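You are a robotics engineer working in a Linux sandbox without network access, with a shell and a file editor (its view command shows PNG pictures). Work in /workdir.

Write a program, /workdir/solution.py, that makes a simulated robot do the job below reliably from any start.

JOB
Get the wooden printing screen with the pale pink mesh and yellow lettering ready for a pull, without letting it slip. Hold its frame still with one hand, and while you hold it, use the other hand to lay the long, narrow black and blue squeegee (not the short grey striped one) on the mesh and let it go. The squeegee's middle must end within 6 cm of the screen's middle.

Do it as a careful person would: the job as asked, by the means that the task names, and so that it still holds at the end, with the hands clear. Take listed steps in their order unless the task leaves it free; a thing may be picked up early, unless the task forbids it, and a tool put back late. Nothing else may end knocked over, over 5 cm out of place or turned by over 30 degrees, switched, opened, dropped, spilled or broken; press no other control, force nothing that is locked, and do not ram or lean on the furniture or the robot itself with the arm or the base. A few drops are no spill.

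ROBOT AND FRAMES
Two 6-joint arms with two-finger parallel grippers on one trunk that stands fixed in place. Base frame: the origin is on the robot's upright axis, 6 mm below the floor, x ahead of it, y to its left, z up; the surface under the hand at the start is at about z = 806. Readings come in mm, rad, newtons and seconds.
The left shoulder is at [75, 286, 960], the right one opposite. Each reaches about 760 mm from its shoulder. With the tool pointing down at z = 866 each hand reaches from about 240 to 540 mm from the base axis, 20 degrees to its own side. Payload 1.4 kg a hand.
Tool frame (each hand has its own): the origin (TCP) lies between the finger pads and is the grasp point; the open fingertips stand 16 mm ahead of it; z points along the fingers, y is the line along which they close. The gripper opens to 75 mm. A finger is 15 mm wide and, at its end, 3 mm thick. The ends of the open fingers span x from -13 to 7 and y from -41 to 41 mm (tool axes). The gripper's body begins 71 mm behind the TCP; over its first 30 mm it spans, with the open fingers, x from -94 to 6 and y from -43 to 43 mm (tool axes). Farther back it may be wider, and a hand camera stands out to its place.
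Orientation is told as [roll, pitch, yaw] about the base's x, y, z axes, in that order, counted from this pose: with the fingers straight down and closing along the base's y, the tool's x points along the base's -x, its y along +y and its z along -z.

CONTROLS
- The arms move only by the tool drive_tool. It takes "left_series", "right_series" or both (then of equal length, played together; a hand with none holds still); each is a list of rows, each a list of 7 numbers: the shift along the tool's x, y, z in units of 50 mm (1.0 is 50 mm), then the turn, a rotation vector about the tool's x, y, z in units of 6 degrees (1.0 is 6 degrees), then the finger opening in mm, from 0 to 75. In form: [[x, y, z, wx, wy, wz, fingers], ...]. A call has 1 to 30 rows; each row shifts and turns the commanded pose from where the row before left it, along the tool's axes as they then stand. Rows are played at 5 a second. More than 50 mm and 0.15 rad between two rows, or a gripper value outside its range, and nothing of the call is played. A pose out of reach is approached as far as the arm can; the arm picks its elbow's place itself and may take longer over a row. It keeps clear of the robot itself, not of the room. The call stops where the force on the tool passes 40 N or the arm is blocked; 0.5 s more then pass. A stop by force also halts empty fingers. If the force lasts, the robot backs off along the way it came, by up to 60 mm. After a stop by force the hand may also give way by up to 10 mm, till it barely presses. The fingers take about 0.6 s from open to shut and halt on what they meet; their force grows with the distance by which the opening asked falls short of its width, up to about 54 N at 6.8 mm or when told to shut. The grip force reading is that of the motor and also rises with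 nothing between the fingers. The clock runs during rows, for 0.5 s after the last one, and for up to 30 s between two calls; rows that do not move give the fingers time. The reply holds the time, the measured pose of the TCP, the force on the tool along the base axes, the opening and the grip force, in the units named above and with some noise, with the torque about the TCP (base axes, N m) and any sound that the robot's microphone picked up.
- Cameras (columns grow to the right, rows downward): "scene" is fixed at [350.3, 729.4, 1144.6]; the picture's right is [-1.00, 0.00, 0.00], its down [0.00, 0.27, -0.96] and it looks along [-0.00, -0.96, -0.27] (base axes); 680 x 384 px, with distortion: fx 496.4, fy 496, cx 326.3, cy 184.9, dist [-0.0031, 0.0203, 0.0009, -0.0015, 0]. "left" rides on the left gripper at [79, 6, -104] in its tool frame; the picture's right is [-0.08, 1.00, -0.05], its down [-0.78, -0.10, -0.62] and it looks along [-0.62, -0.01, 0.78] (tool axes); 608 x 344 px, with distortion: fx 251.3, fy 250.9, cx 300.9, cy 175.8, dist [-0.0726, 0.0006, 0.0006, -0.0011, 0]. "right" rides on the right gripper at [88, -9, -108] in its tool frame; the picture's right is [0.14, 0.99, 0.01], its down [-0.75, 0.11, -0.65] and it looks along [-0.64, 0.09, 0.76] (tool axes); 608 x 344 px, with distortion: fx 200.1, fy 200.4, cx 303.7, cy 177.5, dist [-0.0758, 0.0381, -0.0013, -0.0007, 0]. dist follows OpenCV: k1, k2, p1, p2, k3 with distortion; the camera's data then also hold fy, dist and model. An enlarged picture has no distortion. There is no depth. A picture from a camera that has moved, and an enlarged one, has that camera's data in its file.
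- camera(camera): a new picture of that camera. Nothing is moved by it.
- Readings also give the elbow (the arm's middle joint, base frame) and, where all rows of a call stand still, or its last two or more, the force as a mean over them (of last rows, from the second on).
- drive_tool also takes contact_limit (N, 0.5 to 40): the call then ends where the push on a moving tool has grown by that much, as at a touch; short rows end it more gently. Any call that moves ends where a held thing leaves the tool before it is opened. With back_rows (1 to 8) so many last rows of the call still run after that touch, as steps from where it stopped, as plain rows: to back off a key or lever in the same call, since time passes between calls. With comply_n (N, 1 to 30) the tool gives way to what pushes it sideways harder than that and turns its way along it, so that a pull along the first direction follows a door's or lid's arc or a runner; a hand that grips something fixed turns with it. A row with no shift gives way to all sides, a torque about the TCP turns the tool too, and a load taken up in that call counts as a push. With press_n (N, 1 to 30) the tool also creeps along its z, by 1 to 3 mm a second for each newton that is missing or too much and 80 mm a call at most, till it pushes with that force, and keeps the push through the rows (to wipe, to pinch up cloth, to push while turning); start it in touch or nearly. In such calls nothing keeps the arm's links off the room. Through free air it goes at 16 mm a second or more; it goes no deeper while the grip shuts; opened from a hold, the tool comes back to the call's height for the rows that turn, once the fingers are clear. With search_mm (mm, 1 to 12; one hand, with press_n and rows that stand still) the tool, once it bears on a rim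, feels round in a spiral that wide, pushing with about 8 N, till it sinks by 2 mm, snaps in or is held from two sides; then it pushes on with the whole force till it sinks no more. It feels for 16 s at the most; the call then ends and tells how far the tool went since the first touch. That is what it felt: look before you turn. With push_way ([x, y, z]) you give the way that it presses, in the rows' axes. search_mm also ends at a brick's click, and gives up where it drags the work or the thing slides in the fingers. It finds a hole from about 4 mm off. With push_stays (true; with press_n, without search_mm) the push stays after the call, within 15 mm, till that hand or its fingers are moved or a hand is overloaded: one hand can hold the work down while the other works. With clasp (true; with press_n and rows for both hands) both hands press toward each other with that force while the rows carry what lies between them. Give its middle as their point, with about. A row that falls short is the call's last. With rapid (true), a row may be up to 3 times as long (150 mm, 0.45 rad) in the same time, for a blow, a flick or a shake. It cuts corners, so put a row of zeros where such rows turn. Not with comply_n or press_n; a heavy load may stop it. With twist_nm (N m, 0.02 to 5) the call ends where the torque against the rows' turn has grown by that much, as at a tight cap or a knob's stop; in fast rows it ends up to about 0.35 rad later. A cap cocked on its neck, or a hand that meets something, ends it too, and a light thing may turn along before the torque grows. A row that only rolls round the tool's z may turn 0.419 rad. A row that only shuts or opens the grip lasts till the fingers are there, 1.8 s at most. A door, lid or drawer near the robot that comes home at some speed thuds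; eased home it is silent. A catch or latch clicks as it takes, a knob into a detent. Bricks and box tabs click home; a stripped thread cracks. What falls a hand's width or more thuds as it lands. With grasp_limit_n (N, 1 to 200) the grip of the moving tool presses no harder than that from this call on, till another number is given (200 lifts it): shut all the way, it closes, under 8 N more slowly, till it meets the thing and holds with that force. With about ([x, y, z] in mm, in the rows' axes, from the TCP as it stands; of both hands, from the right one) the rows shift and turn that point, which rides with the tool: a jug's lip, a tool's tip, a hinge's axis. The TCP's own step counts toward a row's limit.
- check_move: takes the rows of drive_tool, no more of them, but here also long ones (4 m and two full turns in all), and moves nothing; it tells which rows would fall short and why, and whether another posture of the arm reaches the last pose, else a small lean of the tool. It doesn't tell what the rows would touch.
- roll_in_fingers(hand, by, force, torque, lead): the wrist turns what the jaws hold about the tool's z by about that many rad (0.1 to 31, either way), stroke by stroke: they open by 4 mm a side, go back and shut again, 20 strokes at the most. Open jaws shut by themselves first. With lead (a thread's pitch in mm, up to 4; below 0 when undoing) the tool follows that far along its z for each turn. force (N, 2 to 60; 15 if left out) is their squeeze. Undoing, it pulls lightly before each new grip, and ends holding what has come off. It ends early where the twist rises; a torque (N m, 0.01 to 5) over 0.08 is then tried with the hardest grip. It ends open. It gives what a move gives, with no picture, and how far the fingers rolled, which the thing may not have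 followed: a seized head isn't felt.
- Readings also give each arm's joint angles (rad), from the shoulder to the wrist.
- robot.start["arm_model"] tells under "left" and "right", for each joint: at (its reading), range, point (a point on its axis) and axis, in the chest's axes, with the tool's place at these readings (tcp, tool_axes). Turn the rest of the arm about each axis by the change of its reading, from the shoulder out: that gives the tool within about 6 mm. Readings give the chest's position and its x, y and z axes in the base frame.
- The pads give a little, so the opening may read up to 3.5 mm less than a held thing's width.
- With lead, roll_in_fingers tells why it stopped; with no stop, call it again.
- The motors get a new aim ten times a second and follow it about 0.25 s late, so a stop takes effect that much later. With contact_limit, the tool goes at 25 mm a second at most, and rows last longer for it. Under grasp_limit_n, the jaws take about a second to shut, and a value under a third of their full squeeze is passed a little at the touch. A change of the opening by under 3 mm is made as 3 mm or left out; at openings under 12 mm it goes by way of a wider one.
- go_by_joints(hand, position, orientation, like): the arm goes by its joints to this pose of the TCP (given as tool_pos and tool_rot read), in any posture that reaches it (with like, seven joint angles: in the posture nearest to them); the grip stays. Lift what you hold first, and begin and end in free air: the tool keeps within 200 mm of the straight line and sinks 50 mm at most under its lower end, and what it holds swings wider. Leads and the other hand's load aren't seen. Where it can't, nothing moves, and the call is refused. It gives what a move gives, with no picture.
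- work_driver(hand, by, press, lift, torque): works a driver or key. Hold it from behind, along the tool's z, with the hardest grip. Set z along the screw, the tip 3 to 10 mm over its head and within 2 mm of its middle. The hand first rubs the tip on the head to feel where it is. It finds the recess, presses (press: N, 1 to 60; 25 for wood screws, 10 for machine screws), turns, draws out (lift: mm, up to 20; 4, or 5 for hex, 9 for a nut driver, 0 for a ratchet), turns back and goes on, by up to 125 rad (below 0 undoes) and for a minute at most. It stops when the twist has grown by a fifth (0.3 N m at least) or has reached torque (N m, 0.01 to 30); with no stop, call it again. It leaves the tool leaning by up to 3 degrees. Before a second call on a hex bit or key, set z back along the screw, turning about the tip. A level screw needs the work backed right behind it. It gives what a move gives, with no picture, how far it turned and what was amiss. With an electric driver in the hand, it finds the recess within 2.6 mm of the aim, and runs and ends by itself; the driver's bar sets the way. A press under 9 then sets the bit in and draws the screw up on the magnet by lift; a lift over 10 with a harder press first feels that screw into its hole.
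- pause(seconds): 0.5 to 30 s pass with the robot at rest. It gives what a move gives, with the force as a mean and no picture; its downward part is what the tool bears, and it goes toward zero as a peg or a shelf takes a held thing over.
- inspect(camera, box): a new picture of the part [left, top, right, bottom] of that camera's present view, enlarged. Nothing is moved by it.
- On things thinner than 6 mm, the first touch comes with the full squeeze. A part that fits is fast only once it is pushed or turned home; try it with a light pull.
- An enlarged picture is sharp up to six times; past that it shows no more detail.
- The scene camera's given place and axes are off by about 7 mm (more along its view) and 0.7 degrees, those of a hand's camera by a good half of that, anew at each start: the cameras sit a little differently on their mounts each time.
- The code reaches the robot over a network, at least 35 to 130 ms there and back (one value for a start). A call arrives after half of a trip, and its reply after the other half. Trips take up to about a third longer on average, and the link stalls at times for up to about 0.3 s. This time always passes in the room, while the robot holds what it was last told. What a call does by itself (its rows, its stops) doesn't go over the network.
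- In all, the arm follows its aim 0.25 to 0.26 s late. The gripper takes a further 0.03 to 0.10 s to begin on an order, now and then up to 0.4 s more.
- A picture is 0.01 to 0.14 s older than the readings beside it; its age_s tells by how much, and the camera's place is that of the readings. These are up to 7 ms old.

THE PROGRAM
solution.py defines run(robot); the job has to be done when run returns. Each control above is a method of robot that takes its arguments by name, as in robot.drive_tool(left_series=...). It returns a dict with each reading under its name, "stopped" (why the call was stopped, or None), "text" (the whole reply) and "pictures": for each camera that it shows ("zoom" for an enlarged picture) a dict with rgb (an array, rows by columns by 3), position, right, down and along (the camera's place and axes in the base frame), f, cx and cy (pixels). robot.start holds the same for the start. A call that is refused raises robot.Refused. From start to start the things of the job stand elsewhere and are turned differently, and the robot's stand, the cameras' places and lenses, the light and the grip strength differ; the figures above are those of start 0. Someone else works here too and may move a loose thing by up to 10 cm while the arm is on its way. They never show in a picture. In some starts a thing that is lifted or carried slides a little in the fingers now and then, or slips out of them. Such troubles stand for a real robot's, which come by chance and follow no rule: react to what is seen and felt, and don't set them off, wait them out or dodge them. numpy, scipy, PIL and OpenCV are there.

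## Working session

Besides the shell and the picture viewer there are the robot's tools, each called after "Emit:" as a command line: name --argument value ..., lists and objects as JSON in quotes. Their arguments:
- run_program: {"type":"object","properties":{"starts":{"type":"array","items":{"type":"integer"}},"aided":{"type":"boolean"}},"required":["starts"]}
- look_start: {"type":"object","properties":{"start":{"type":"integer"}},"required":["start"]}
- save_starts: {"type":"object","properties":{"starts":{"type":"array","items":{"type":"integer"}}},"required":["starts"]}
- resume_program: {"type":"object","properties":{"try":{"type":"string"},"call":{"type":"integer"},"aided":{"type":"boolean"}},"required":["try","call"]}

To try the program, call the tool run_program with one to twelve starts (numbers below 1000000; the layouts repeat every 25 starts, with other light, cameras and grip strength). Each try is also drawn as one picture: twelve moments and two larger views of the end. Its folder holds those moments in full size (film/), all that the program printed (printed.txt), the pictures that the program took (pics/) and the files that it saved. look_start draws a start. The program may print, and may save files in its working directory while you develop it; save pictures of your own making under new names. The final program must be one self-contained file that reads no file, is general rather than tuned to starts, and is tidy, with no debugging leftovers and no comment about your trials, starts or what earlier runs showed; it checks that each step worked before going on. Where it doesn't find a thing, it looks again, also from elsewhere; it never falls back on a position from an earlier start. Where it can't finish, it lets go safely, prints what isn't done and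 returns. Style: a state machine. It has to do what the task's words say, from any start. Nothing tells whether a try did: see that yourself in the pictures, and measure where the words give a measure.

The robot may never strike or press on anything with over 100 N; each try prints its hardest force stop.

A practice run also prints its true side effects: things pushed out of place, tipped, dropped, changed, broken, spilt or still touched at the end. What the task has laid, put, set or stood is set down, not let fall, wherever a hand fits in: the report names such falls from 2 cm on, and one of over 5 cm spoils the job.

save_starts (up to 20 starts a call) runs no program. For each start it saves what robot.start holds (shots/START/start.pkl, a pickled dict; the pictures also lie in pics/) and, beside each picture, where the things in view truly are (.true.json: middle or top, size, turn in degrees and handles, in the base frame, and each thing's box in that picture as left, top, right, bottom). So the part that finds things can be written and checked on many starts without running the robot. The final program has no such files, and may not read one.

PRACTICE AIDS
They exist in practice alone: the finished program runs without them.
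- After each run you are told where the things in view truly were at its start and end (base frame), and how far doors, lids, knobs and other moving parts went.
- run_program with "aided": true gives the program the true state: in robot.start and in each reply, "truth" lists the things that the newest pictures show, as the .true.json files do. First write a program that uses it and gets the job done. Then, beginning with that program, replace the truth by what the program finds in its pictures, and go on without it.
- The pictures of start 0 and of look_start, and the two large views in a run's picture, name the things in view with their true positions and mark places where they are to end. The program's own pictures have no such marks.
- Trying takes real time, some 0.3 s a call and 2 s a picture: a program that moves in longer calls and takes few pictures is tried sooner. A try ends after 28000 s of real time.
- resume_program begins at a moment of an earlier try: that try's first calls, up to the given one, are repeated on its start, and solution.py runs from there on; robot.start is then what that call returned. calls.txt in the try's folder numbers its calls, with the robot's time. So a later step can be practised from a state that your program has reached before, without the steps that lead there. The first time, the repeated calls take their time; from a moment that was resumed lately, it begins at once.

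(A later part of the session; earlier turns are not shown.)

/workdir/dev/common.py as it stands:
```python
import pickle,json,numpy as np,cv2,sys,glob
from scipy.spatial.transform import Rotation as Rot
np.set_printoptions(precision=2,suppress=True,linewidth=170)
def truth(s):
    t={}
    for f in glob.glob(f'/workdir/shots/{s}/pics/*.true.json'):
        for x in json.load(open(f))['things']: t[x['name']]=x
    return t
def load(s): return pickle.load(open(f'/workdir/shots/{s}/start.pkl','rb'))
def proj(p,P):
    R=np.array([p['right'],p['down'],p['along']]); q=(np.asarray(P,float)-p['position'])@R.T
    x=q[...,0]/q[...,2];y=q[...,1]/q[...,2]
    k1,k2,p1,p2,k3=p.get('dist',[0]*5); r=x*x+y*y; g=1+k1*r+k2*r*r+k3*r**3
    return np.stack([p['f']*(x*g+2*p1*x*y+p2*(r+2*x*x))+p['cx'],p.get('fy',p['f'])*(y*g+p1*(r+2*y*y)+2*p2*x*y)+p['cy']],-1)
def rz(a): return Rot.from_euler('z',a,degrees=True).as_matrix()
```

View /workdir/dev/o.jpg

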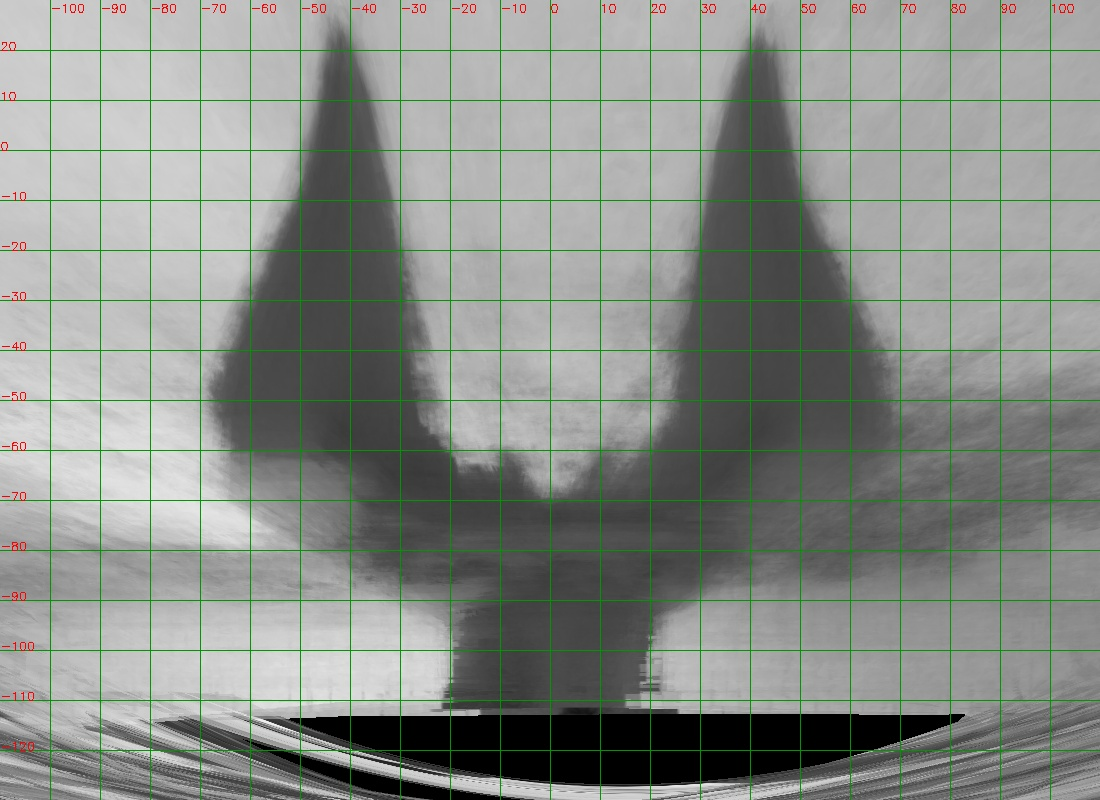

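```bash
cd /workdir; mkdir -p src; cat > src/a_geometry.py <<'E'
"""Hold a printing screen's frame with the right hand and lay the long squeegee on its mesh with the left.

Lengths are in mm and angles in radians. A pose is a 4 x 4 matrix in the base frame; most helpers
also take stacks of poses. A thing's own origin is the middle of its underside, with x along its length.
"""
from collections import Counter, namedtuple
from itertools import product

import cv2
import numpy as np
from scipy.ndimage import gaussian_filter1d
from scipy.spatial.transform import Rotation

DEG = np.pi / 180
UP = np.array([0.0, 0.0, 1.0])
DOWNWARD = np.diag([-1.0, 1.0, -1.0, 1.0])  # the tool with its fingers straight down

TABLE_Z = 800.0  # nominal; the cameras and the fingertips find the real height
SCREEN_HALF = np.array([187.5, 135.5])
BAR_WIDTH, BAR_HEIGHT = 30.0, 25.0
MESH_HALF = SCREEN_HALF - BAR_WIDTH
SQUEEGEE_HALF = np.array([117.5, 26.0])
SQUEEGEE_HEIGHT = 21.0
OPEN = 75.0


# ---------------------------------------------------------------- geometry

def shift(offset):
    offset = np.asarray(offset, float)
    pose = np.tile(np.eye(4), offset.shape[:-1] + (1, 1))
    pose[..., :3, 3] = offset
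    return pose


def turn(rotation_vector):
    vector = np.asarray(rotation_vector, float)
    pose = shift(np.zeros_like(vector))
    pose[..., :3, :3] = Rotation.from_rotvec(vector).as_matrix()
    return pose


def xyz(x=0.0, y=0.0, z=0.0):
    return np.stack(np.broadcast_arrays(x, y, z), -1).astype(float)


def turn_about(point, rotation_vector):
    return shift(point) @ turn(rotation_vector) @ shift(-np.asarray(point))


def place_of(pose):
    return pose[..., :3, 3]


def rotation_of(pose):
    return Rotation.from_matrix(pose[..., :3, :3]).as_rotvec()


def heading_of(pose):
    return np.arctan2(pose[..., 1, 0] - pose[..., 0, 1], pose[..., 0, 0] + pose[..., 1, 1])


def tilt_of(pose):
    return np.arccos(np.clip(pose[..., 2, 2], -1, 1))


def lying(place, heading):
    return shift(place) @ turn(xyz(z=heading))


def raised(pose, height):
    return shift(xyz(z=height)) @ pose


def inverse(pose):
    return np.linalg.inv(pose)


def carry(pose, points):
    """The points (n x 3), given in the pose's axes, in the axes that the pose is given in."""
    return np.asarray(points) @ np.swapaxes(pose[..., :3, :3], -1, -2) + pose[..., None, :3, 3]


def length(vector):
    return np.linalg.norm(vector, axis=-1)


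def unit(vector):
    return vector / np.maximum(length(vector), 1e-9)[..., None]


def dot(a, b):
    return np.sum(a * b, -1)


def wrap(angle, period=2 * np.pi):
    return (angle + period / 2) % period - period / 2


E
cat > src/b_vision.py <<'E'
# ---------------------------------------------------------------- what the things look like

YELLOW, BLUE, DARK, LIGHT = range(4)  # colour measures; each is higher inside an edge than outside it
Edge = namedtuple("Edge", "middle half face other_face measure crease")
Probe = namedtuple("Probe", "inside beside beside_too measure")
Shape = namedtuple("Shape", "edges probes solids")


def columns(rows):
    return type(rows[0])(*map(np.array, zip(*rows)))


def prism_edges(outline, sweep, measure, piece, hollow=False, creases=False):
    """The edges, cut in pieces, of an outline (anticlockwise about the sweep) swept into a prism."""
    corners, sweep = np.array(outline, float), np.array(sweep, float)
    following = np.roll(corners, -1, 0)
    faces = unit(np.cross(following - corners, sweep)) * (-1 if hollow else 1)
    lines = []
    for a, b, face, face_before in zip(corners, following, faces, np.roll(faces, 1, 0)):
        lines += [(a, b, -unit(sweep), face, False), (a + sweep, b + sweep, unit(sweep), face, creases)]
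        if not hollow:
            lines.append((a, a + sweep, face, face_before, False))
    edges = []
    for a, b, face, other_face, crease in lines:
        count = int(round(length(b - a) / piece))
        edges += [Edge(a + (b - a) * (i + 0.5) / count, (b - a) * 0.4 / count, face, other_face, measure, crease)
                  for i in range(count)]
    return edges


def screen_shape():
    """A frame of yellow wood; its top is lighter than its sides."""
    signs = np.array([[1, 1], [-1, 1], [-1, -1], [1, -1]])
    edges = prism_edges(xyz(*(signs * SCREEN_HALF).T), UP * BAR_HEIGHT, YELLOW, 22, creases=True)
    edges += prism_edges(xyz(*(signs * MESH_HALF).T, 1), UP * (BAR_HEIGHT - 1), YELLOW, 22, True, True)
    probes, solids = [], []
    for axis, sign in product((0, 1), (1, -1)):
        out, along = np.eye(3)[axis] * sign, np.eye(3)[1 - axis]
        ends = [out * MESH_HALF[axis] - along * SCREEN_HALF[1 - axis],
                out * SCREEN_HALF[axis] + along * SCREEN_HALF[1 - axis] + UP * BAR_HEIGHT]
        solids.append(np.sort(ends, 0))
        for step in np.linspace(-0.85, 0.85, 5 + 2 * axis) * MESH_HALF[1 - axis]:
            for rim, away in ((SCREEN_HALF[axis], out), (MESH_HALF[axis], -out)):
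                top = out * rim + along * step + UP * BAR_HEIGHT
                probes.append(Probe(top - 11 * away, top + 12 * away, top + 12 * away - UP * BAR_HEIGHT, YELLOW))
    return Shape(columns(edges), columns(probes), np.array(solids))


def squeegee_shape():
    """A black handle along the -y side and a thinner blue blade along the +y side."""
    (end, side), top, joint, low, high = SQUEEGEE_HALF, SQUEEGEE_HEIGHT, -2.0, 6.5, 14.5
    handle = [(-side, 3), (3 - side, 0), (joint - 2, 0), (joint, 4),
              (joint, top - 4), (joint - 2, top), (3 - side, top), (-side, top - 3)]
    blade = [(joint, low), (side, low), (side, high), (joint, high)]
    edges = []
    for outline, measure in ((handle, DARK), (blade, BLUE)):
        edges += prism_edges(xyz(-end, *np.transpose(outline)), xyz(2 * end), measure, 13)
    probes = []
    for x in np.linspace(15 - end, end - 15, 9):
        probes += [Probe((x, 17, high), (x, side + 10, 0), (x, side + 10, high), BLUE),
                   Probe((x, 14, high), (x, -14, top), (x, -14, top), BLUE),
                   Probe((x, -16, top), (x, -side - 11, 0), (x, -side - 11, top), DARK)]
    for sign, (y, z, measure) in product((1, -1), ((10, high, BLUE), (20, high, BLUE), (-14, top, DARK))):
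        beyond = sign * (end + 13)
        probes.append(Probe((sign * (end - 11), y, z), (beyond, y, 0), (beyond, y, z), measure))
    solids = [[(-end, 1 - side, 1), (end, joint, top - 1)], [(-end, joint - 3, low), (end, side, high)]]
    return Shape(columns(edges), columns(probes), np.array(solids))


# A finger's outline as its hand's camera sees it, drawn on the plane of the fingers' backs:
# at each z, how far it stands out beyond the pad, and what share of the opening it leaves free.
FINGER_BACK = 5.5
FINGER_Z = np.array([-54.0, -26.0, -16.0, -7.0, 2.0, 16.0])
FINGER_THICKNESS = np.array([26.0, 14.0, 9.2, 7.3, 5.6, 3.0])
FINGER_GAP = np.array([0.65, 0.73, 0.78, 0.833, 0.895, 1.0])


def fingertips_shape():
    edges = []
    for sign in (1, -1):
        outer = [(OPEN / 2 + FINGER_THICKNESS[i], FINGER_Z[i]) for i in (2, 5)]
        inner = [(OPEN / 2 * FINGER_GAP[i], FINGER_Z[i]) for i in (5, 2)]
        outline = [(FINGER_BACK, sign * y, z) for y, z in (outer + inner)[::sign]]
        edges += prism_edges(outline, xyz(0.1), DARK, 4)
    return Shape(columns(edges), None, np.empty((0, 2, 3)))


SCREEN, SQUEEGEE, FINGERTIPS = screen_shape(), squeegee_shape(), fingertips_shape()


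# ---------------------------------------------------------------- finding them in a picture

def colour_gains(rgb):
    """Gains that take a camera's colour cast out; the room and the table are mostly grey."""
    pixels = cv2.blur(rgb, (5, 5)).reshape(-1, 3).astype(float)
    pixels = pixels[(pixels.mean(1) >= np.median(pixels)) & (pixels.max(1) < 250)] + 1
    if len(pixels) < 100:
        return np.ones(3)
    cast = np.median(pixels / pixels.mean(1, keepdims=True), 0)
    return cast.max() / cast


def camera_pose(picture):
    pose = shift(picture["position"])
    axes = np.transpose([picture["right"], picture["down"], picture["along"]])
    pose[:3, :3] = Rotation.from_matrix(axes).as_matrix()
    return pose


class View:
    """A picture as colour measures (1 is a clear contrast, NaN is hidden), with its camera's pose."""

    def __init__(self, picture, gains, pose, pivot):
        self.pose, self.pivot = pose, pivot  # an error in the camera's axes turns it about the pivot
        self.focal = np.array([picture["f"], picture.get("fy", picture["f"])], np.float32)
        self.centre = np.array([picture["cx"], picture["cy"]], np.float32)
        self.lens = [float(k) for k in picture.get("dist", np.zeros(5))]
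        rgb = np.minimum(picture["rgb"] * gains, 255).astype(np.float32)
        self.rgb = rgb / max(float(np.percentile(rgb.mean(2), 90)), 1.0)
        red, green, blue = np.moveaxis(self.rgb, 2, 0)
        light = self.rgb.mean(2)
        self.measures = np.dstack([((red + green) / 2 - blue) / 0.09, np.maximum(blue - red, 0) / 0.09,
                                   -np.minimum(light, 0.7) / 0.2, light / 0.15])
        self.rays, self.widest = self._rays()

    def _bulge(self, squared):
        k1, k2, _, _, k3 = self.lens
        return 1 + squared * (k1 + squared * (k2 + squared * k3))

    def _rays(self):
        """Each pixel's line of sight in the base frame, and the widest slope that the lens shows."""
        slopes = np.linspace(0, 5, 500)
        bent = np.maximum.accumulate(slopes * self._bulge(slopes ** 2))
        last = np.argmax(bent) + 1
        rows, cols = np.indices(self.rgb.shape[:2])
        flat = (np.dstack([cols, rows]) - self.centre) / self.focal
        slope = np.interp(length(flat), bent[:last], slopes[:last])
        rays = unit(np.dstack([unit(flat) * slope[..., None], np.ones_like(slope)]))
        return (rays @ self.pose[:3, :3].T).astype(np.float32), float(slope.max())

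    def hide_balls(self, centres, radii):
        for offset, radius in zip(centres - place_of(self.pose), radii):
            if length(offset) > radius:
                self.measures[self.rays @ offset.astype(np.float32) > np.sqrt(offset @ offset - radius ** 2)] = np.nan

    def hide_own_hand(self, tool, opening, margin=5.0):
        eye, rays = place_of(inverse(tool) @ self.pose), self.rays @ tool[:3, :3]
        hit = eye + rays * ((FINGER_BACK - eye[0]) / np.minimum(rays[..., :1], -1e-6))
        y, z = np.abs(hit[..., 1]), hit[..., 2]
        within = y < opening / 2 + np.interp(z, FINGER_Z, FINGER_THICKNESS) + margin
        finger = (y > opening / 2 * np.interp(z, FINGER_Z, FINGER_GAP) - margin) & (z < FINGER_Z[-1] + margin)
        self.measures[within & (finger | (z < FINGER_Z[0]))] = np.nan

    def project(self, points):
        """Pixels of points in the base frame; those out of the lens's sight land far off the picture."""
        local = (points - place_of(self.pose).astype(points.dtype)) @ self.pose[:3, :3].astype(points.dtype)
        depth = np.maximum(local[..., 2], 1.0)
        x, y = local[..., 0] / depth, local[..., 1] / depth
        squared = x * x + y * y
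        bulge, (p1, p2) = self._bulge(squared), self.lens[2:4]
        pixels = np.stack([x * bulge + 2 * p1 * x * y + p2 * (squared + 2 * x * x),
                           y * bulge + 2 * p2 * x * y + p1 * (squared + 2 * y * y)], -1) * self.focal + self.centre
        pixels[squared > self.widest ** 2] = -1000
        return pixels


def sample(image, pixels):
    """The image's values at a 2-D array of pixels; NaN off the picture."""
    return cv2.remap(image, pixels.astype(np.float32), None, cv2.INTER_LINEAR, borderValue=(np.nan,) * 4)


Spread = namedtuple("Spread", "flat height tilt heading")  # how far a pose may be off a guess
Sighting = namedtuple("Sighting", "pose support count")  # the share of edges in sight that were found; how many


def steps_of(spread):
    return np.array([spread.flat, spread.flat, spread.height, spread.tilt, spread.tilt, spread.heading])


def varied(pose, change, pivot):
    """The pose turned about its own z, shifted, then tilted about the pivot."""
    return (turn_about(pivot, change[..., 3:] * (1, 1, 0)) @ shift(change[..., :3])
            @ pose @ turn(change[..., 3:] * UP))


def search(shape, view, guess, spread, pivot, keep=6):
    """The few distinct changes of the guess that best put the shape's colours where the picture has them."""
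    random = np.random.default_rng(0)
    image = cv2.GaussianBlur(view.measures, (5, 5), 1.2)
    probes, limits = shape.probes, steps_of(spread)
    points = np.concatenate(probes[:3]).astype(np.float32)
    measure = np.tile(probes.measure, 3)

    def merit(changes):
        pixels = view.project(carry(varied(guess, changes, pivot).astype(np.float32), points))
        inside, beside, beside_too = np.split(sample(image, pixels)[:, np.arange(len(points)), measure], 3, 1)
        contrast = np.tanh(np.maximum(inside - np.minimum(beside, beside_too), -0.3))
        return np.nan_to_num(contrast, nan=0.25).mean(1)

    count = int(np.clip(5 * spread.flat ** 2 * spread.heading / np.pi, 4000, 160000))
    changes = random.uniform(-1, 1, (count, 6)) * limits
    merits = np.concatenate([merit(part) for part in np.array_split(changes, count // 4000)])
    step = np.minimum(limits / 2, steps_of(Spread(14, 5, 2 * DEG + spread.tilt / 8, 6 * DEG)))
    for kept in (300, 200, 150, 100, 70, 50, 40, 40):
        best = np.argsort(-merits)[:kept]
        trials = changes[best, None] + random.normal(size=(kept, 24, 6)) * step * (np.arange(24) > 0)[:, None]
        trials[..., 5] = wrap(trials[..., 5])
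        trials = np.clip(trials, -1.2 * limits, 1.2 * limits)
        scores = merit(trials.reshape(-1, 6)).reshape(kept, -1)
        changes, merits = trials[np.arange(kept), scores.argmax(1)], scores.max(1)
        step = step * 0.8
    distinct = []
    for change in changes[np.argsort(-merits)]:
        spots = carry(varied(guess, change, pivot), probes.inside)
        if all(length(spots - other).max() > 12 for _, other in distinct):
            distinct.append((change, spots))
    return [change for change, _ in distinct[:keep]]


def behind(solids, points, eye):
    """Which points are hidden from the eye by boxes, all in the boxes' axes."""
    sight = eye - points + 1e-9
    hidden = np.zeros(len(points), bool)
    for low, high in solids:
        cuts = np.sort([(low + 0.7 - points) / sight, (high - 0.7 - points) / sight], 0)
        hidden |= np.maximum(cuts[0].max(1), 0) < cuts[1].min(1)
    return hidden


def trace_edges(shape, view, pose, reach):
    """Look across each edge piece in sight, about reach mm each way, for its step of colour.

    Gives the pieces' middles, the pixels where the steps are, the ways across, and the steps' clearness (0 to 1).
    """
    edges, eye = shape.edges, place_of(inverse(pose) @ view.pose)
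    sight = eye - edges.middle
    front, other_front = dot(edges.face, sight) > 0, dot(edges.other_face, sight) > 0
    crease = front & other_front & edges.crease
    chosen = ((front != other_front) | crease) & ~behind(shape.solids, edges.middle, eye)
    outward = np.where(crease[:, None], -edges.face, edges.face + edges.other_face)[chosen]
    measure = np.where(crease, LIGHT, edges.measure)[chosen]
    middle, count = edges.middle[chosen], int(chosen.sum())
    spots = middle[:, None] + edges.half[chosen, None] * np.linspace(-1, 1, 7)[:, None]
    pixels = view.project(carry(pose, spots.reshape(-1, 3))).reshape(count, 7, 2)
    across = unit(pixels[:, -1] - pixels[:, 0])[:, ::-1] * (1, -1)
    across *= np.sign(dot(across, view.project(carry(pose, middle + outward)) - pixels[:, 3]))[:, None]

    offsets = np.arange(-24, 24.1, 0.5)
    grid = pixels[:, :, None] + across[:, None, None] * offsets[:, None]
    values = sample(view.measures, grid.reshape(count, -1, 2))[np.arange(count), :, measure]
    steps = -8 * gaussian_filter1d(values.reshape(count, 7, -1).mean(1), 2.0, order=1, truncate=3)
    window = np.clip(reach * view.focal[0] / length(sight[chosen]), 2, 14)[:, None]
    seen = np.isfinite(steps[:, len(offsets) // 2])
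    steps = np.nan_to_num(steps)
    before, after = np.roll(steps, 1, 1), np.roll(steps, -1, 1)
    peaks = np.where((steps >= before) & (steps > after) & (np.abs(offsets) < 1.6 * window), np.maximum(steps, 0), 0)
    best = np.arange(count), np.argmax(np.minimum(peaks, 2) * np.exp(-0.5 * (offsets / window) ** 2), 1)
    between = (after[best] - before[best]) / np.maximum(2 * steps[best] - before[best] - after[best], 1e-6)
    found = pixels[:, 3] + across * (offsets[best[1]] + np.clip(between, -1, 1) / 4)[:, None]
    clearness = np.clip((peaks[best] - 0.15) / 0.45, 0, 1)
    return middle[seen], found[seen], across[seen], clearness[seen]


def fit(shape, view, guess, spread, pivot, change):
    """Refine a change of the guess till the shape's edges lie on the picture's."""
    stiffness = np.diag((2 / steps_of(spread)) ** 2)
    nudges = np.array([0.1] * 3 + [1e-3] * 3)
    for reach, slack in zip((10, 10, 8, 6, 5, 4, 3, 3, 2, 2), (8, 6, 4, 3, 2.5, 2, 1.5, 1.2, 1, 1)):
        poses = varied(guess, change + np.vstack([np.zeros(6), np.diag(nudges)]), pivot)
        middle, found, across, clearness = trace_edges(shape, view, poses[0], reach)
        if clearness.sum() < 6:
            return Sighting(poses[0], 0.0, 0.0)
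        misses = dot(found - view.project(carry(poses, middle)), across)
        slopes = (misses[0] - misses[1:]) / nudges[:, None]
        weights = clearness / (1 + (misses[0] / slack) ** 2) / slack ** 2 * (np.ptp(misses, axis=0) < 20)
        change = change + np.linalg.solve((slopes * weights) @ slopes.T + stiffness,
                                          (slopes * weights) @ misses[0] - stiffness @ change)
    count = float(clearness @ np.exp(-(misses[0] / 2.5) ** 2))
    return Sighting(varied(guess, change, pivot), count / len(middle), count)


def locate(shape, view, guess, spread, pivot):
    """The best sighting of the shape within the spread of the guess."""
    sightings = [fit(shape, view, guess, spread, pivot, change) for change in search(shape, view, guess, spread, pivot)]
    return max(sightings, key=lambda sighting: sighting.count * (sighting.support - 0.3))


E
cat > dev/t1.py <<'E'
from common import *
import time
exec(open('/workdir/src/a_geometry.py').read()+open('/workdir/src/b_vision.py').read())
def tposes(t):
    a=t['peach printing screen'];b=t['long squeegee']
    return lying([*a['centre'][:2],a['foot_top_z'][0]],(a['yaw']+90)*DEG),lying([*b['centre'][:2],b['foot_top_z'][0]],b['yaw']*DEG)
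def toolpose(d,h):
    T=shift(d[h+'_tool_pos']);T[:3,:3]=Rot.from_euler('xyz',d[h+'_tool_rot']).as_matrix();return T@DOWNWARD
def one(s):
    d=load(s);S,Q=tposes(truth(s));out=[]
    for c in ('scene','left','right'):
        p=d['pictures'][c];C=camera_pose(p);t0=time.time()
        if c=='scene':
            v=View(p,colour_gains(p['rgb']),C,place_of(C))
            a=locate(SCREEN,v,lying([450,-50,800],0),Spread(300,20,1*DEG,np.pi/2),v.pivot)
            b=locate(SQUEEGEE,v,lying([450,150,800],0),Spread(350,20,1*DEG,np.pi),v.pivot)
        else:
            T=toolpose(d,c);v=View(p,colour_gains(p['rgb']),C,place_of(T));v.hide_own_hand(T,75)
            a=locate(SCREEN,v,S,Spread(120,15,6*DEG,.7),v.pivot)
            b=locate(SQUEEGEE,v,Q,Spread(130,15,6*DEG,np.pi),v.pivot)
        E=turn_about(v.pivot,np.cross(a.pose[:3,2],UP))
        A=E@a.pose;B=E@b.pose
        out.append(f"{s:2d} {c[:2]} S {a.support:.2f} {a.count:3.0f} {np.round(place_of(A)-place_of(S)).astype(int)} {wrap(heading_of(A)-heading_of(S),np.pi)/DEG:4.1f} E{np.round(rotation_of(E)[:2]/DEG,1)} Q {b.support:.2f} {b.count:3.0f} {np.round(place_of(B)-place_of(Q)).astype(int)} {wrap(heading_of(B)-heading_of(Q))/DEG:4.1f} t{time.time()-t0:.0f}")
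    return out
if __name__=='__main__':
    from multiprocessing import Pool
    r=Pool(2).map(one,range(25))
    for k in range(3):
        for x in r: print(x[k])
E
cd dev; export OMP_NUM_THREADS=1 OPENBLAS_NUM_THREADS=1; time python3 t1.py
```

```text
 0 sc S 0.79 122 [ -8 -13  -6] -0.1 E[-0.9  0.6] Q 0.89  56 [ -5 -13  -7] -0.2 t4
 1 sc S 0.71 113 [ -7 -16   5] -1.4 E[-0.8 -0.2] Q 0.94  59 [-17 -19  -4] -0.2 t6
 2 sc S 0.78 121 [-4  5  9] -0.2 E[-0.3  0.6] Q 0.75  47 [-4 10 11]  0.7 t6
 3 sc S 0.87 138 [-6  1  7] -0.1 E[ 0.4 -0.5] Q 0.97  61 [-10  15   7] -0.0 t5
 4 sc S 0.77 122 [ 14 -10   4] -0.3 E[-0.8  0.4] Q 0.90  50 [ -1 -16  -9]  0.5 t4
 5 sc S 0.84 124 [ 0 -6  9]  0.6 E[-0.3  0.2] Q 0.89  56 [-17 -29 -12]  0.6 t6
 6 sc S 0.79 125 [ -4  -2 -11]  1.6 E[0.4 0.2] Q 0.91  58 [-6  5 -7]  0.2 t6
 7 sc S 0.78 124 [  7 -19   4] -1.7 E[-0.8 -0.1] Q 0.84  53 [  9 -10   1]  0.3 t5
 8 sc S 0.73 117 [-19 -16  -1] -1.0 E[-1.4  0.2] Q 0.90  56 [-24 -14  -6]  0.8 t5
 9 sc S 0.85 135 [ -8   6 -12] -1.2 E[0.2 0.3] Q 0.92  57 [-10  11 -11] -0.7 t6
10 sc S 0.70 112 [-9 13 -9] -3.5 E[-0.7  1.1] Q 0.46  29 [-228  223  -49] 73.5 t5
11 sc S 0.84 134 [ -3 -11  -7] -0.6 E[-0.1  0. ] Q 0.93  59 [ 3 -1 -2]  0.4 t6
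12 sc S 0.83 131 [-21   4  -9] -1.0 E[ 1.6 -0.1] Q 0.94  59 [ 2 16  2] -1.2 t5
13 sc S 0.84 133 [-2 12 -1] -0.4 E[-0.2  0.1] Q 0.70  44 [ 9 37 -2] 179.7 t6
14 sc S 0.72 115 [-7  5 -9]  0.3 E[ 0.3 -0.3] Q 0.91  58 [-16  14 -15] -1.0 t5
15 sc S 0.87 137 [-16  -8  -2]  1.0 E[0.5 0.3] Q 0.57  36 [-224  362    0] 60.3 t5
16 sc S 0.88 135 [ 17 -11  10]  0.2 E[-0.4  0.3] Q 0.91  58 [-26 -60 -18]  0.1 t5
17 sc S 0.57  90 [-20   4 -13]  0.2 E[0.6 0.3] Q 0.92  58 [-16 -16  -8]  0.1 t6
18 sc S 0.84 131 [-14 -15   4] -1.6 E[-0.7  0.5] Q 0.89  56 [-62 -45 -17] -0.4 t6
19 sc S 0.86 135 [ 1  1 -4] -0.1 E[0.  0.6] Q 0.90  56 [ 6 28 -7] -1.2 t5
20 sc S 0.87 138 [-16 -10 -15] -0.6 E[-0.7 -0.6] Q 0.96  60 [-4  1 -9]  0.1 t5
21 sc S 0.84 133 [-9  2 -4] -0.1 E[ 0.  -0.3] Q 0.86  54 [-8  6 -2]  0.2 t5
22 sc S 0.71 113 [-21   7   1]  0.6 E[-0.1 -0.2] Q 0.94  58 [-25  -8   8] -1.0 t6
23 sc S 0.83 131 [-6 17 -1] -0.5 E[-0.3 -0.5] Q 0.98  61 [-2 17  2] -0.2 t5
24 sc S 0.81 127 [-20 -16  -7] -2.8 E[-0.9 -0.4] Q 0.87  54 [-5 -3 -3] -0.2 t5
 0 le S 0.74  90 [ -3   2 -21] -0.9 E[ 0.8 -0.5] Q 0.95  41 [  6   6 -18] -2.7 t2
 1 le S 0.67  64 [  9 -16 -22] -3.0 E[ 3.8 -0.8] Q 0.96  22 [19 -4  2] -3.2 t2
 2 le S 0.77 120 [-15  -8 -17] -3.4 E[ 2.5 -0.8] Q 0.99  44 [-4  4  3] -1.9 t2
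 3 le S 0.56  32 [22 -7 -5] -0.7 E[-2.3  3. ] Q 0.96  16 [  5 -13 -31] -0.9 t2
 4 le S 0.69  74 [2 3 6]  0.2 E[-2.5 -2.5] Q 0.97  13 [10  4 -3] -1.7 t2
 5 le S 0.75  80 [  3  -3 -14]  0.8 E[ 3.4 -1.1] Q 0.98  43 [ -1   3 -10]  1.2 t2
 6 le S 0.90 104 [27 12 -6]  5.0 E[1.  0.4] Q 0.99  29 [-5 20 -1]  4.6 t2
 7 le S 0.66  67 [ 19 -12  -2] -3.7 E[-3.7 -0.4] Q 0.98  57 [13 -2 -5] -0.2 t2
 8 le S 0.84  78 [-14  -7   1] -2.7 E[-3.8  0.9] Q 0.95  45 [  6 -11 -12] -3.4 t2
 9 le S 0.69  98 [-12  -7  -2] -4.4 E[1.9 2. ] Q 0.95  51 [ 9  1 -5] -1.0 t2
10 le S 0.76  81 [  2 -57  14]  0.2 E[-5.2  2.9] Q 0.97  25 [  4 -18 -22] -1.9 t2
11 le S 0.89  61 [ -6 -23 -10] -2.9 E[0.6 1.5] Q 0.98  61 [  3 -14  -5] -2.0 t2
12 le S 0.88 105 [  5 -14  -1]  0.8 E[2.3 1.9] Q 0.98  27 [ 4 -6 -2]  0.5 t2
13 le S 0.89 104 [ 2  0 -7]  2.9 E[1.  2.4] Q 0.97  61 [ -4   1 -11]  2.2 t2
14 le S 0.82  92 [ 1  0 -5]  3.0 E[-1.   1.9] Q 0.97  47 [-11   1  -7]  2.2 t2
15 le S 0.67  78 [13 11 -1] -2.4 E[-2.9 -2.3] Q 0.97  23 [ 51  47 -23] -3.5 t2
16 le S 0.82  65 [ -5 -59 -13] -8.1 E[-0.3 -2.6] Q 0.99  19 [ 17 -27  14] -2.0 t2
17 le S 0.69  53 [ 29 -33 -10] -2.2 E[-2.2 -0.9] Q 0.89  19 [ 15 -12   0] -0.4 t2
18 le S 0.81  59 [13 -9  3]  2.0 E[1.3 4. ] Q 0.98  42 [  6 -11 -14]  0.8 t2
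19 le S 0.46  38 [  9 -21  -6] -3.7 E[ 2.3 -5.2] Q 0.96  41 [13 -2 21]  1.6 t2
20 le S 0.89  73 [-12 -24  -7] -2.6 E[1.2 1.2] Q 0.95  17 [  0 -16  -7]  0.1 t2
21 le S 0.69  66 [  7 -33  -8] -5.8 E[-4.2 -2.5] Q 0.99  29 [ 17 -20  -5] -4.1 t2
22 le S 0.61  58 [-11  27 -13]  0.2 E[1.1 0. ] Q 0.99  27 [  8   8 -10] -1.0 t2
23 le S 0.71  72 [22 -6 -4] -3.7 E[ 1.3 -3.7] Q 0.60  24 [-8  3 19] 178.9 t2
24 le S 0.41  41 [ 25 -41 -14] -0.7 E[-5.6  1.3] Q 0.69  26 [-21 -18 -11] 175.5 t2
 0 ri S 0.69  66 [-7  4 -3] -1.6 E[3.3 0.2] Q 0.93  40 [ 8 22 -9] -0.7 t2
 1 ri S 0.68  59 [1 1 1]  0.3 E[1.2 1.7] Q 0.98  44 [ 4  5 -1] -0.3 t2
 2 ri S 0.74  85 [ 10   0 -24] -1.1 E[-1.3 -1.1] Q 0.35  20 [  66 -112  -94] -160.9 t3
 3 ri S 0.75  59 [ 0 -3 -5] -1.5 E[ 2. -2.] Q 0.96  61 [ 23  13 -12] -1.1 t2
 4 ri S 0.69  67 [ 4 -3  0] -0.8 E[-1.8 -2.1] Q 0.94  59 [21 -4  1] -4.0 t2
 5 ri S 0.70  84 [-9  1 -5] -0.3 E[1.9 1.2] Q 0.98  61 [-8  4 -5]  0.4 t2
 6 ri S 0.73  72 [11 28 -3]  0.7 E[ 4.1 -3.2] Q 0.99  62 [-1 22 54] -0.4 t2
 7 ri S 0.75  77 [16 -8  0] -2.7 E[1.6 0.5] Q 0.35  10 [177 -99   9] 105.1 t2
 8 ri S 0.85  72 [ 24 -15  -6] -3.0 E[-0.1 -0.6] Q 0.98  63 [ 51  -1 -13] -3.1 t2
 9 ri S 0.69  90 [18 18 -4] -1.6 E[ 0.2 -4.9] Q 0.95  60 [ 2 22 16]  1.5 t2
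10 ri S 0.79  83 [  2 -26  -9] -0.7 E[-4.8 -0.5] Q 0.98  44 [ 14  -6 -23] -1.5 t2
11 ri S 0.86  62 [ -7   0 -14] -0.2 E[ 0.8 -0.8] Q 0.96  54 [ -9  10 -18]  1.0 t2
12 ri S 0.73  81 [  5 -11   0]  1.5 E[-2.6 -0.1] Q 0.87  52 [ 12  22 -35]  2.5 t2
13 ri S 0.71  88 [-10  11 -25]  2.1 E[-0.4  2.7] Q 0.99  61 [-20   0 -15]  3.8 t2
14 ri S 0.68  59 [ 2  4 -9] -1.1 E[-1.9 -1.2] Q 0.94  59 [ 9 12 -7] -4.2 t2
15 ri S 0.72  74 [14  7 -3] -2.1 E[ 0.1 -2.6] Q 0.97  58 [11 20  9]  0.1 t2
16 ri S 0.77  69 [10  5 -9] -3.0 E[ 3.  -3.5] Q 0.97  44 [22  0 15] -2.8 t2
17 ri S 0.79  57 [ 9  5 10] -2.6 E[ 0.2 -1.9] Q 0.94  56 [12  9 11] -1.5 t2
18 ri S 0.72  55 [ 2 -7  0] -1.9 E[ 1.  -0.9] Q 0.97  61 [13  3  0] -1.5 t2
19 ri S 0.66  53 [-9 -5  4]  1.1 E[-0.8 -0.6] Q 0.97  61 [-10   2  -8] -0.2 t2
20 ri S 0.88  48 [ -3  31 -20] -1.0 E[2.8 0.4] Q 0.95  47 [-4 62  7]  1.1 t2
21 ri S 0.91  63 [ 16 -13  -6]  2.2 E[2.5 0.4] Q 0.97  60 [  4 -20 -12]  1.0 t2
22 ri S 0.86  63 [-12  24 -18]  1.3 E[1.6 2.3] Q 0.96  32 [-35  -1   1]  2.1 t2
23 ri S 0.62  51 [-2 45  0] -1.2 E[ 1.5 -1.6] Q 0.38  23 [  55 -119  -33] 96.1 t2
24 ri S 0.63  61 [28 -4  2] -0.8 E[-1.9 -2.5] Q 0.89  52 [ 21  10 -11] -0.3 t2
real	2m7.613s
user	3m50.463s
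sys	0m11.519s
```

```bash
cd /workdir/dev; cat >> common.py <<'E'
def overlay(G,shape,v,pose,rgb,k=3,pad=25):
    m,f,a,c=G['trace_edges'](shape,v,pose,2)
    p=v.project(G['carry'](pose,m))
    im=cv2.resize(rgb,None,fx=k,fy=k,interpolation=cv2.INTER_CUBIC)
    for x,y,w in zip(p,f,c):
        cv2.circle(im,tuple(np.int32((x+.5)*k)),2,(255,0,0),-1)
        if w>.3: cv2.circle(im,tuple(np.int32((y+.5)*k)),1,(0,255,0),-1)
    if len(p)==0: return im
    lo=np.maximum(p.min(0)-pad,0).astype(int)*k;hi=(p.max(0)+pad).astype(int)*k
    return im[lo[1]:hi[1],lo[0]:hi[0]]
def sheet(ims,n=2,w=760,h=480,f='/workdir/dev/o.jpg'):
    o=[]
    for i in ims:
        k=min(w/i.shape[1],h/i.shape[0]);i=cv2.resize(i,(int(i.shape[1]*k),int(i.shape[0]*k)),interpolation=cv2.INTER_AREA)
        b=np.zeros((h,w,3),'u1');b[:i.shape[0],:i.shape[1]]=i;o.append(b)
    while len(o)%n:o.append(o[0]*0)
    cv2.imwrite(f,np.vstack([np.hstack(o[i:i+n]) for i in range(0,len(o),n)])[...,::-1])
E
cat > t2.py <<'E'
from t1 import *
import t1
G=vars(t1)
def rd(f):
    p=json.load(open(f+'.json'));p['rgb']=cv2.imread(f+'.png')[...,::-1].copy();return p
S,Q=tposes(truth(5));g=colour_gains(load(5)['pictures']['scene']['rgb'])
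ims=[]
p=rd('../runs/003_start5/pics/003_zoom');C=camera_pose(p);v=View(p,g,C,place_of(C))
for w in (26,27,28,29,30,31,32):
    G['MESH_HALF']=SCREEN_HALF-w;sh=screen_shape()
    a=locate(sh,v,S,Spread(30,30,2*DEG,.1),v.pivot);print(w,a[1:],place_of(a.pose))
G['MESH_HALF']=SCREEN_HALF-30
a=locate(SCREEN,v,S,Spread(30,30,2*DEG,.1),v.pivot)
ims.append(overlay(G,SCREEN,v,a.pose,p['rgb']))
p=rd('../runs/003_start5/pics/001_zoom');C=camera_pose(p);v=View(p,g,C,place_of(C))
a=locate(SQUEEGEE,v,Q,Spread(30,30,1*DEG,.1),v.pivot);print(a[1:],place_of(a.pose))
ims.append(overlay(G,SQUEEGEE,v,a.pose,p['rgb']))
for s,c in ((24,'left'),(19,'left'),(0,'right'),(10,'left')):
    d=load(s);S,Q=tposes(truth(s));p=d['pictures'][c];T=toolpose(d,c);v=View(p,colour_gains(p['rgb']),camera_pose(p),place_of(T));v.hide_own_hand(T,75)
    a=locate(SCREEN,v,S,Spread(120,15,6*DEG,.7),v.pivot)
    r=p['rgb'].copy();r[np.isnan(v.measures[...,0]),2]=150
    ims.append(overlay(G,SCREEN,v,a.pose,r))
sheet(ims)
E
python3 t2.py
```

```text
26 (0.7225220196426276, 108.37830294639414) [ 379.29 -169.09  808.97]
27 (0.6962232169439934, 104.433482541599) [ 379.97 -166.16  810.7 ]
28 (0.6578069782595982, 96.69762580416094) [ 380.11 -164.36  811.75]
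29 (0.6228475770502722, 99.03276475099327) [ 358.6  -195.26  791.86]
30 (0.5725475100795931, 84.16448398170019) [ 381.06 -159.82  814.45]
31 (0.5422268696483715, 79.70734983831062) [ 381.37 -158.01  815.58]
32 (0.5274638342968679, 75.95479213874899) [ 381.63 -156.42  816.69]
(0.6451032185770202, 40.641502770352275) [365.24 114.75 789.43]
```

View /workdir/dev/o.jpg

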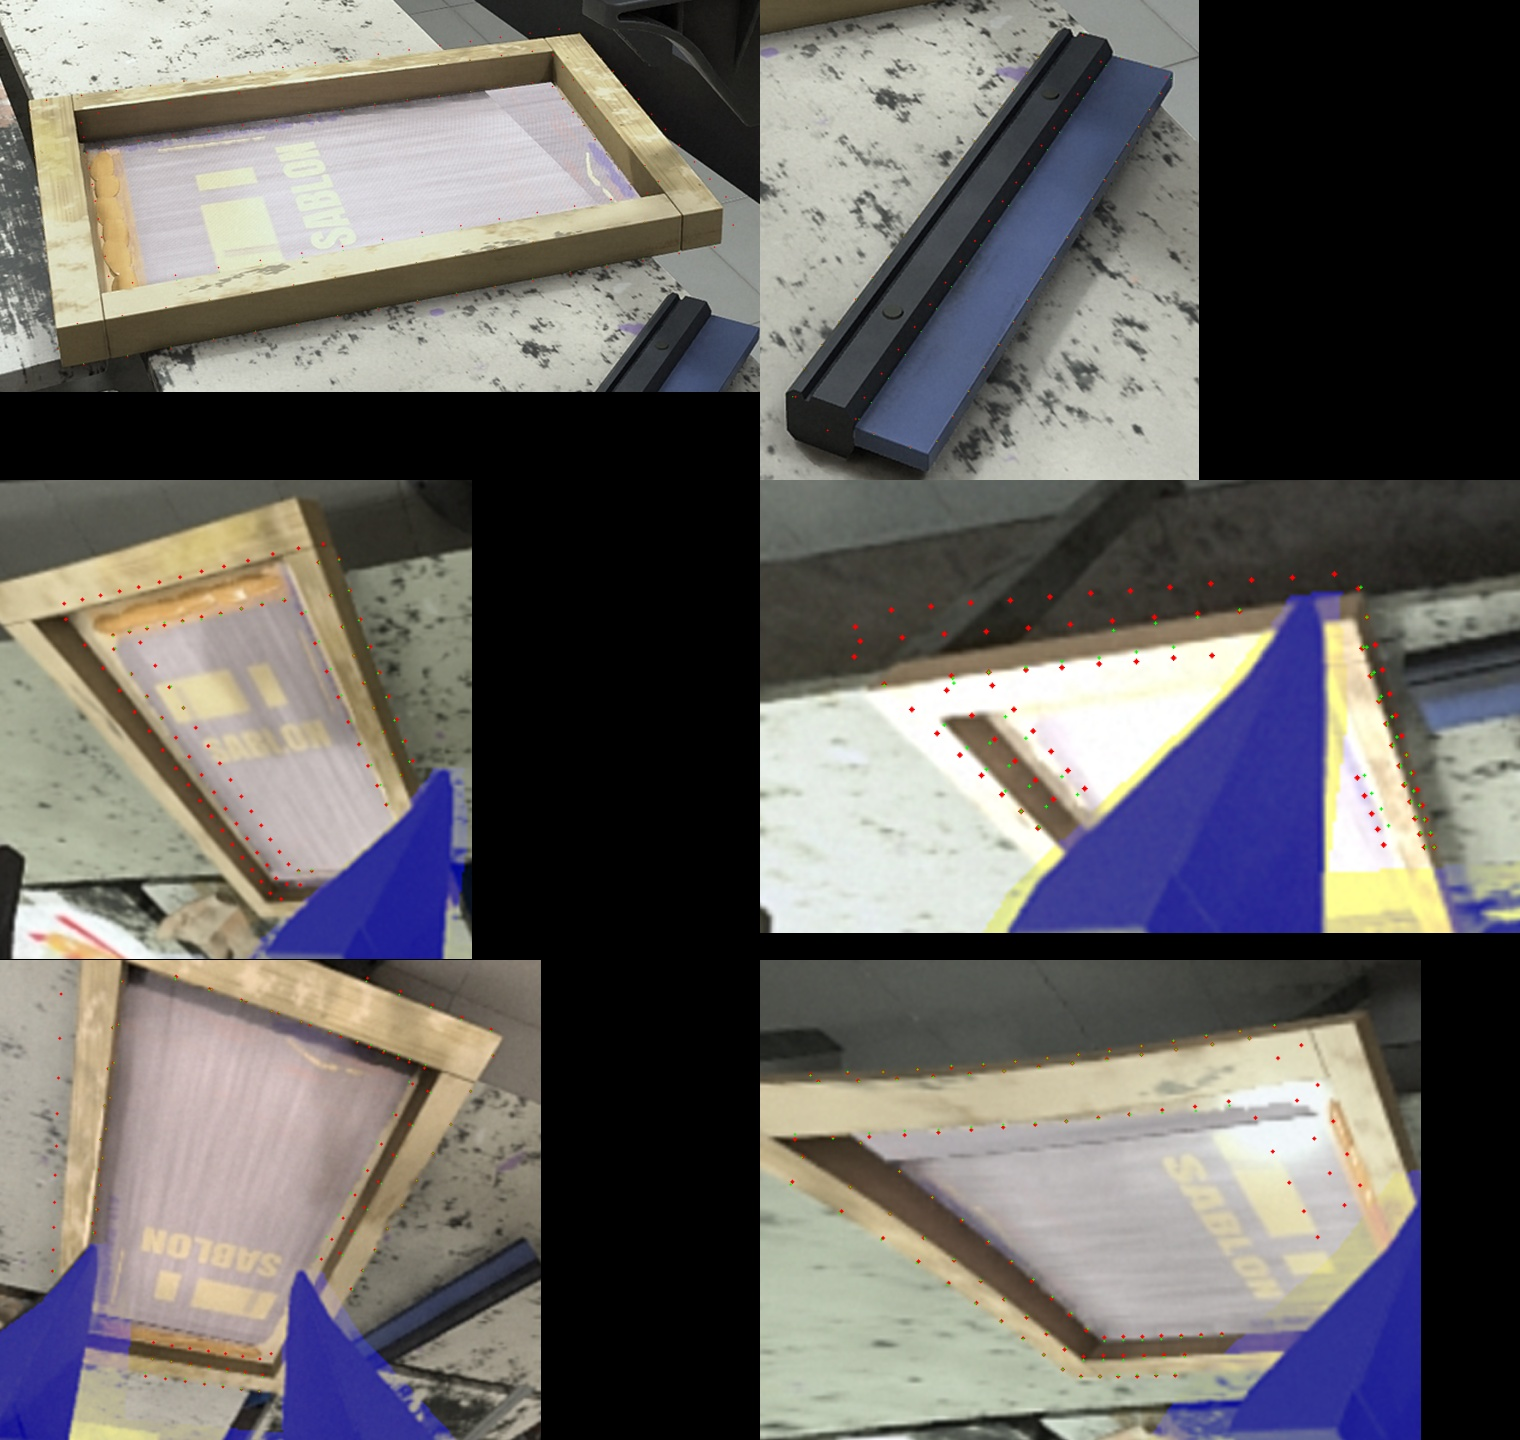

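```bash
cd /workdir/dev; export OMP_NUM_THREADS=1 OPENBLAS_NUM_THREADS=1; cat > t3.py <<'E'
from t1 import *
from scipy.optimize import least_squares
def rd(f):
    p=json.load(open(f+'.json'));p['rgb']=cv2.imread(f+'.png')[...,::-1].copy();return p
S,Q=tposes(truth(5))
p=rd('../runs/003_start5/pics/003_zoom')
print(proj(p,carry(S,[[187,135,25],[-187,135,25],[-187,-135,25],[187,-135,25]])))
im=cv2.resize(p['rgb'],None,fx=2,fy=2,interpolation=cv2.INTER_CUBIC)
p2=rd('../runs/003_start5/pics/002_zoom')
im2=cv2.resize((255*(p2['rgb'][150:350,60:400]/255)**.6).astype('u1'),None,fx=4,fy=4,interpolation=cv2.INTER_CUBIC)
cv2.imwrite('o.jpg',np.vstack([im,im2])[...,::-1])
E
python3 t3.py
```

```text
[[ 53.96 312.22]
 [647.61 208.32]
 [512.09  45.46]
 [ 36.06 110.14]]
```

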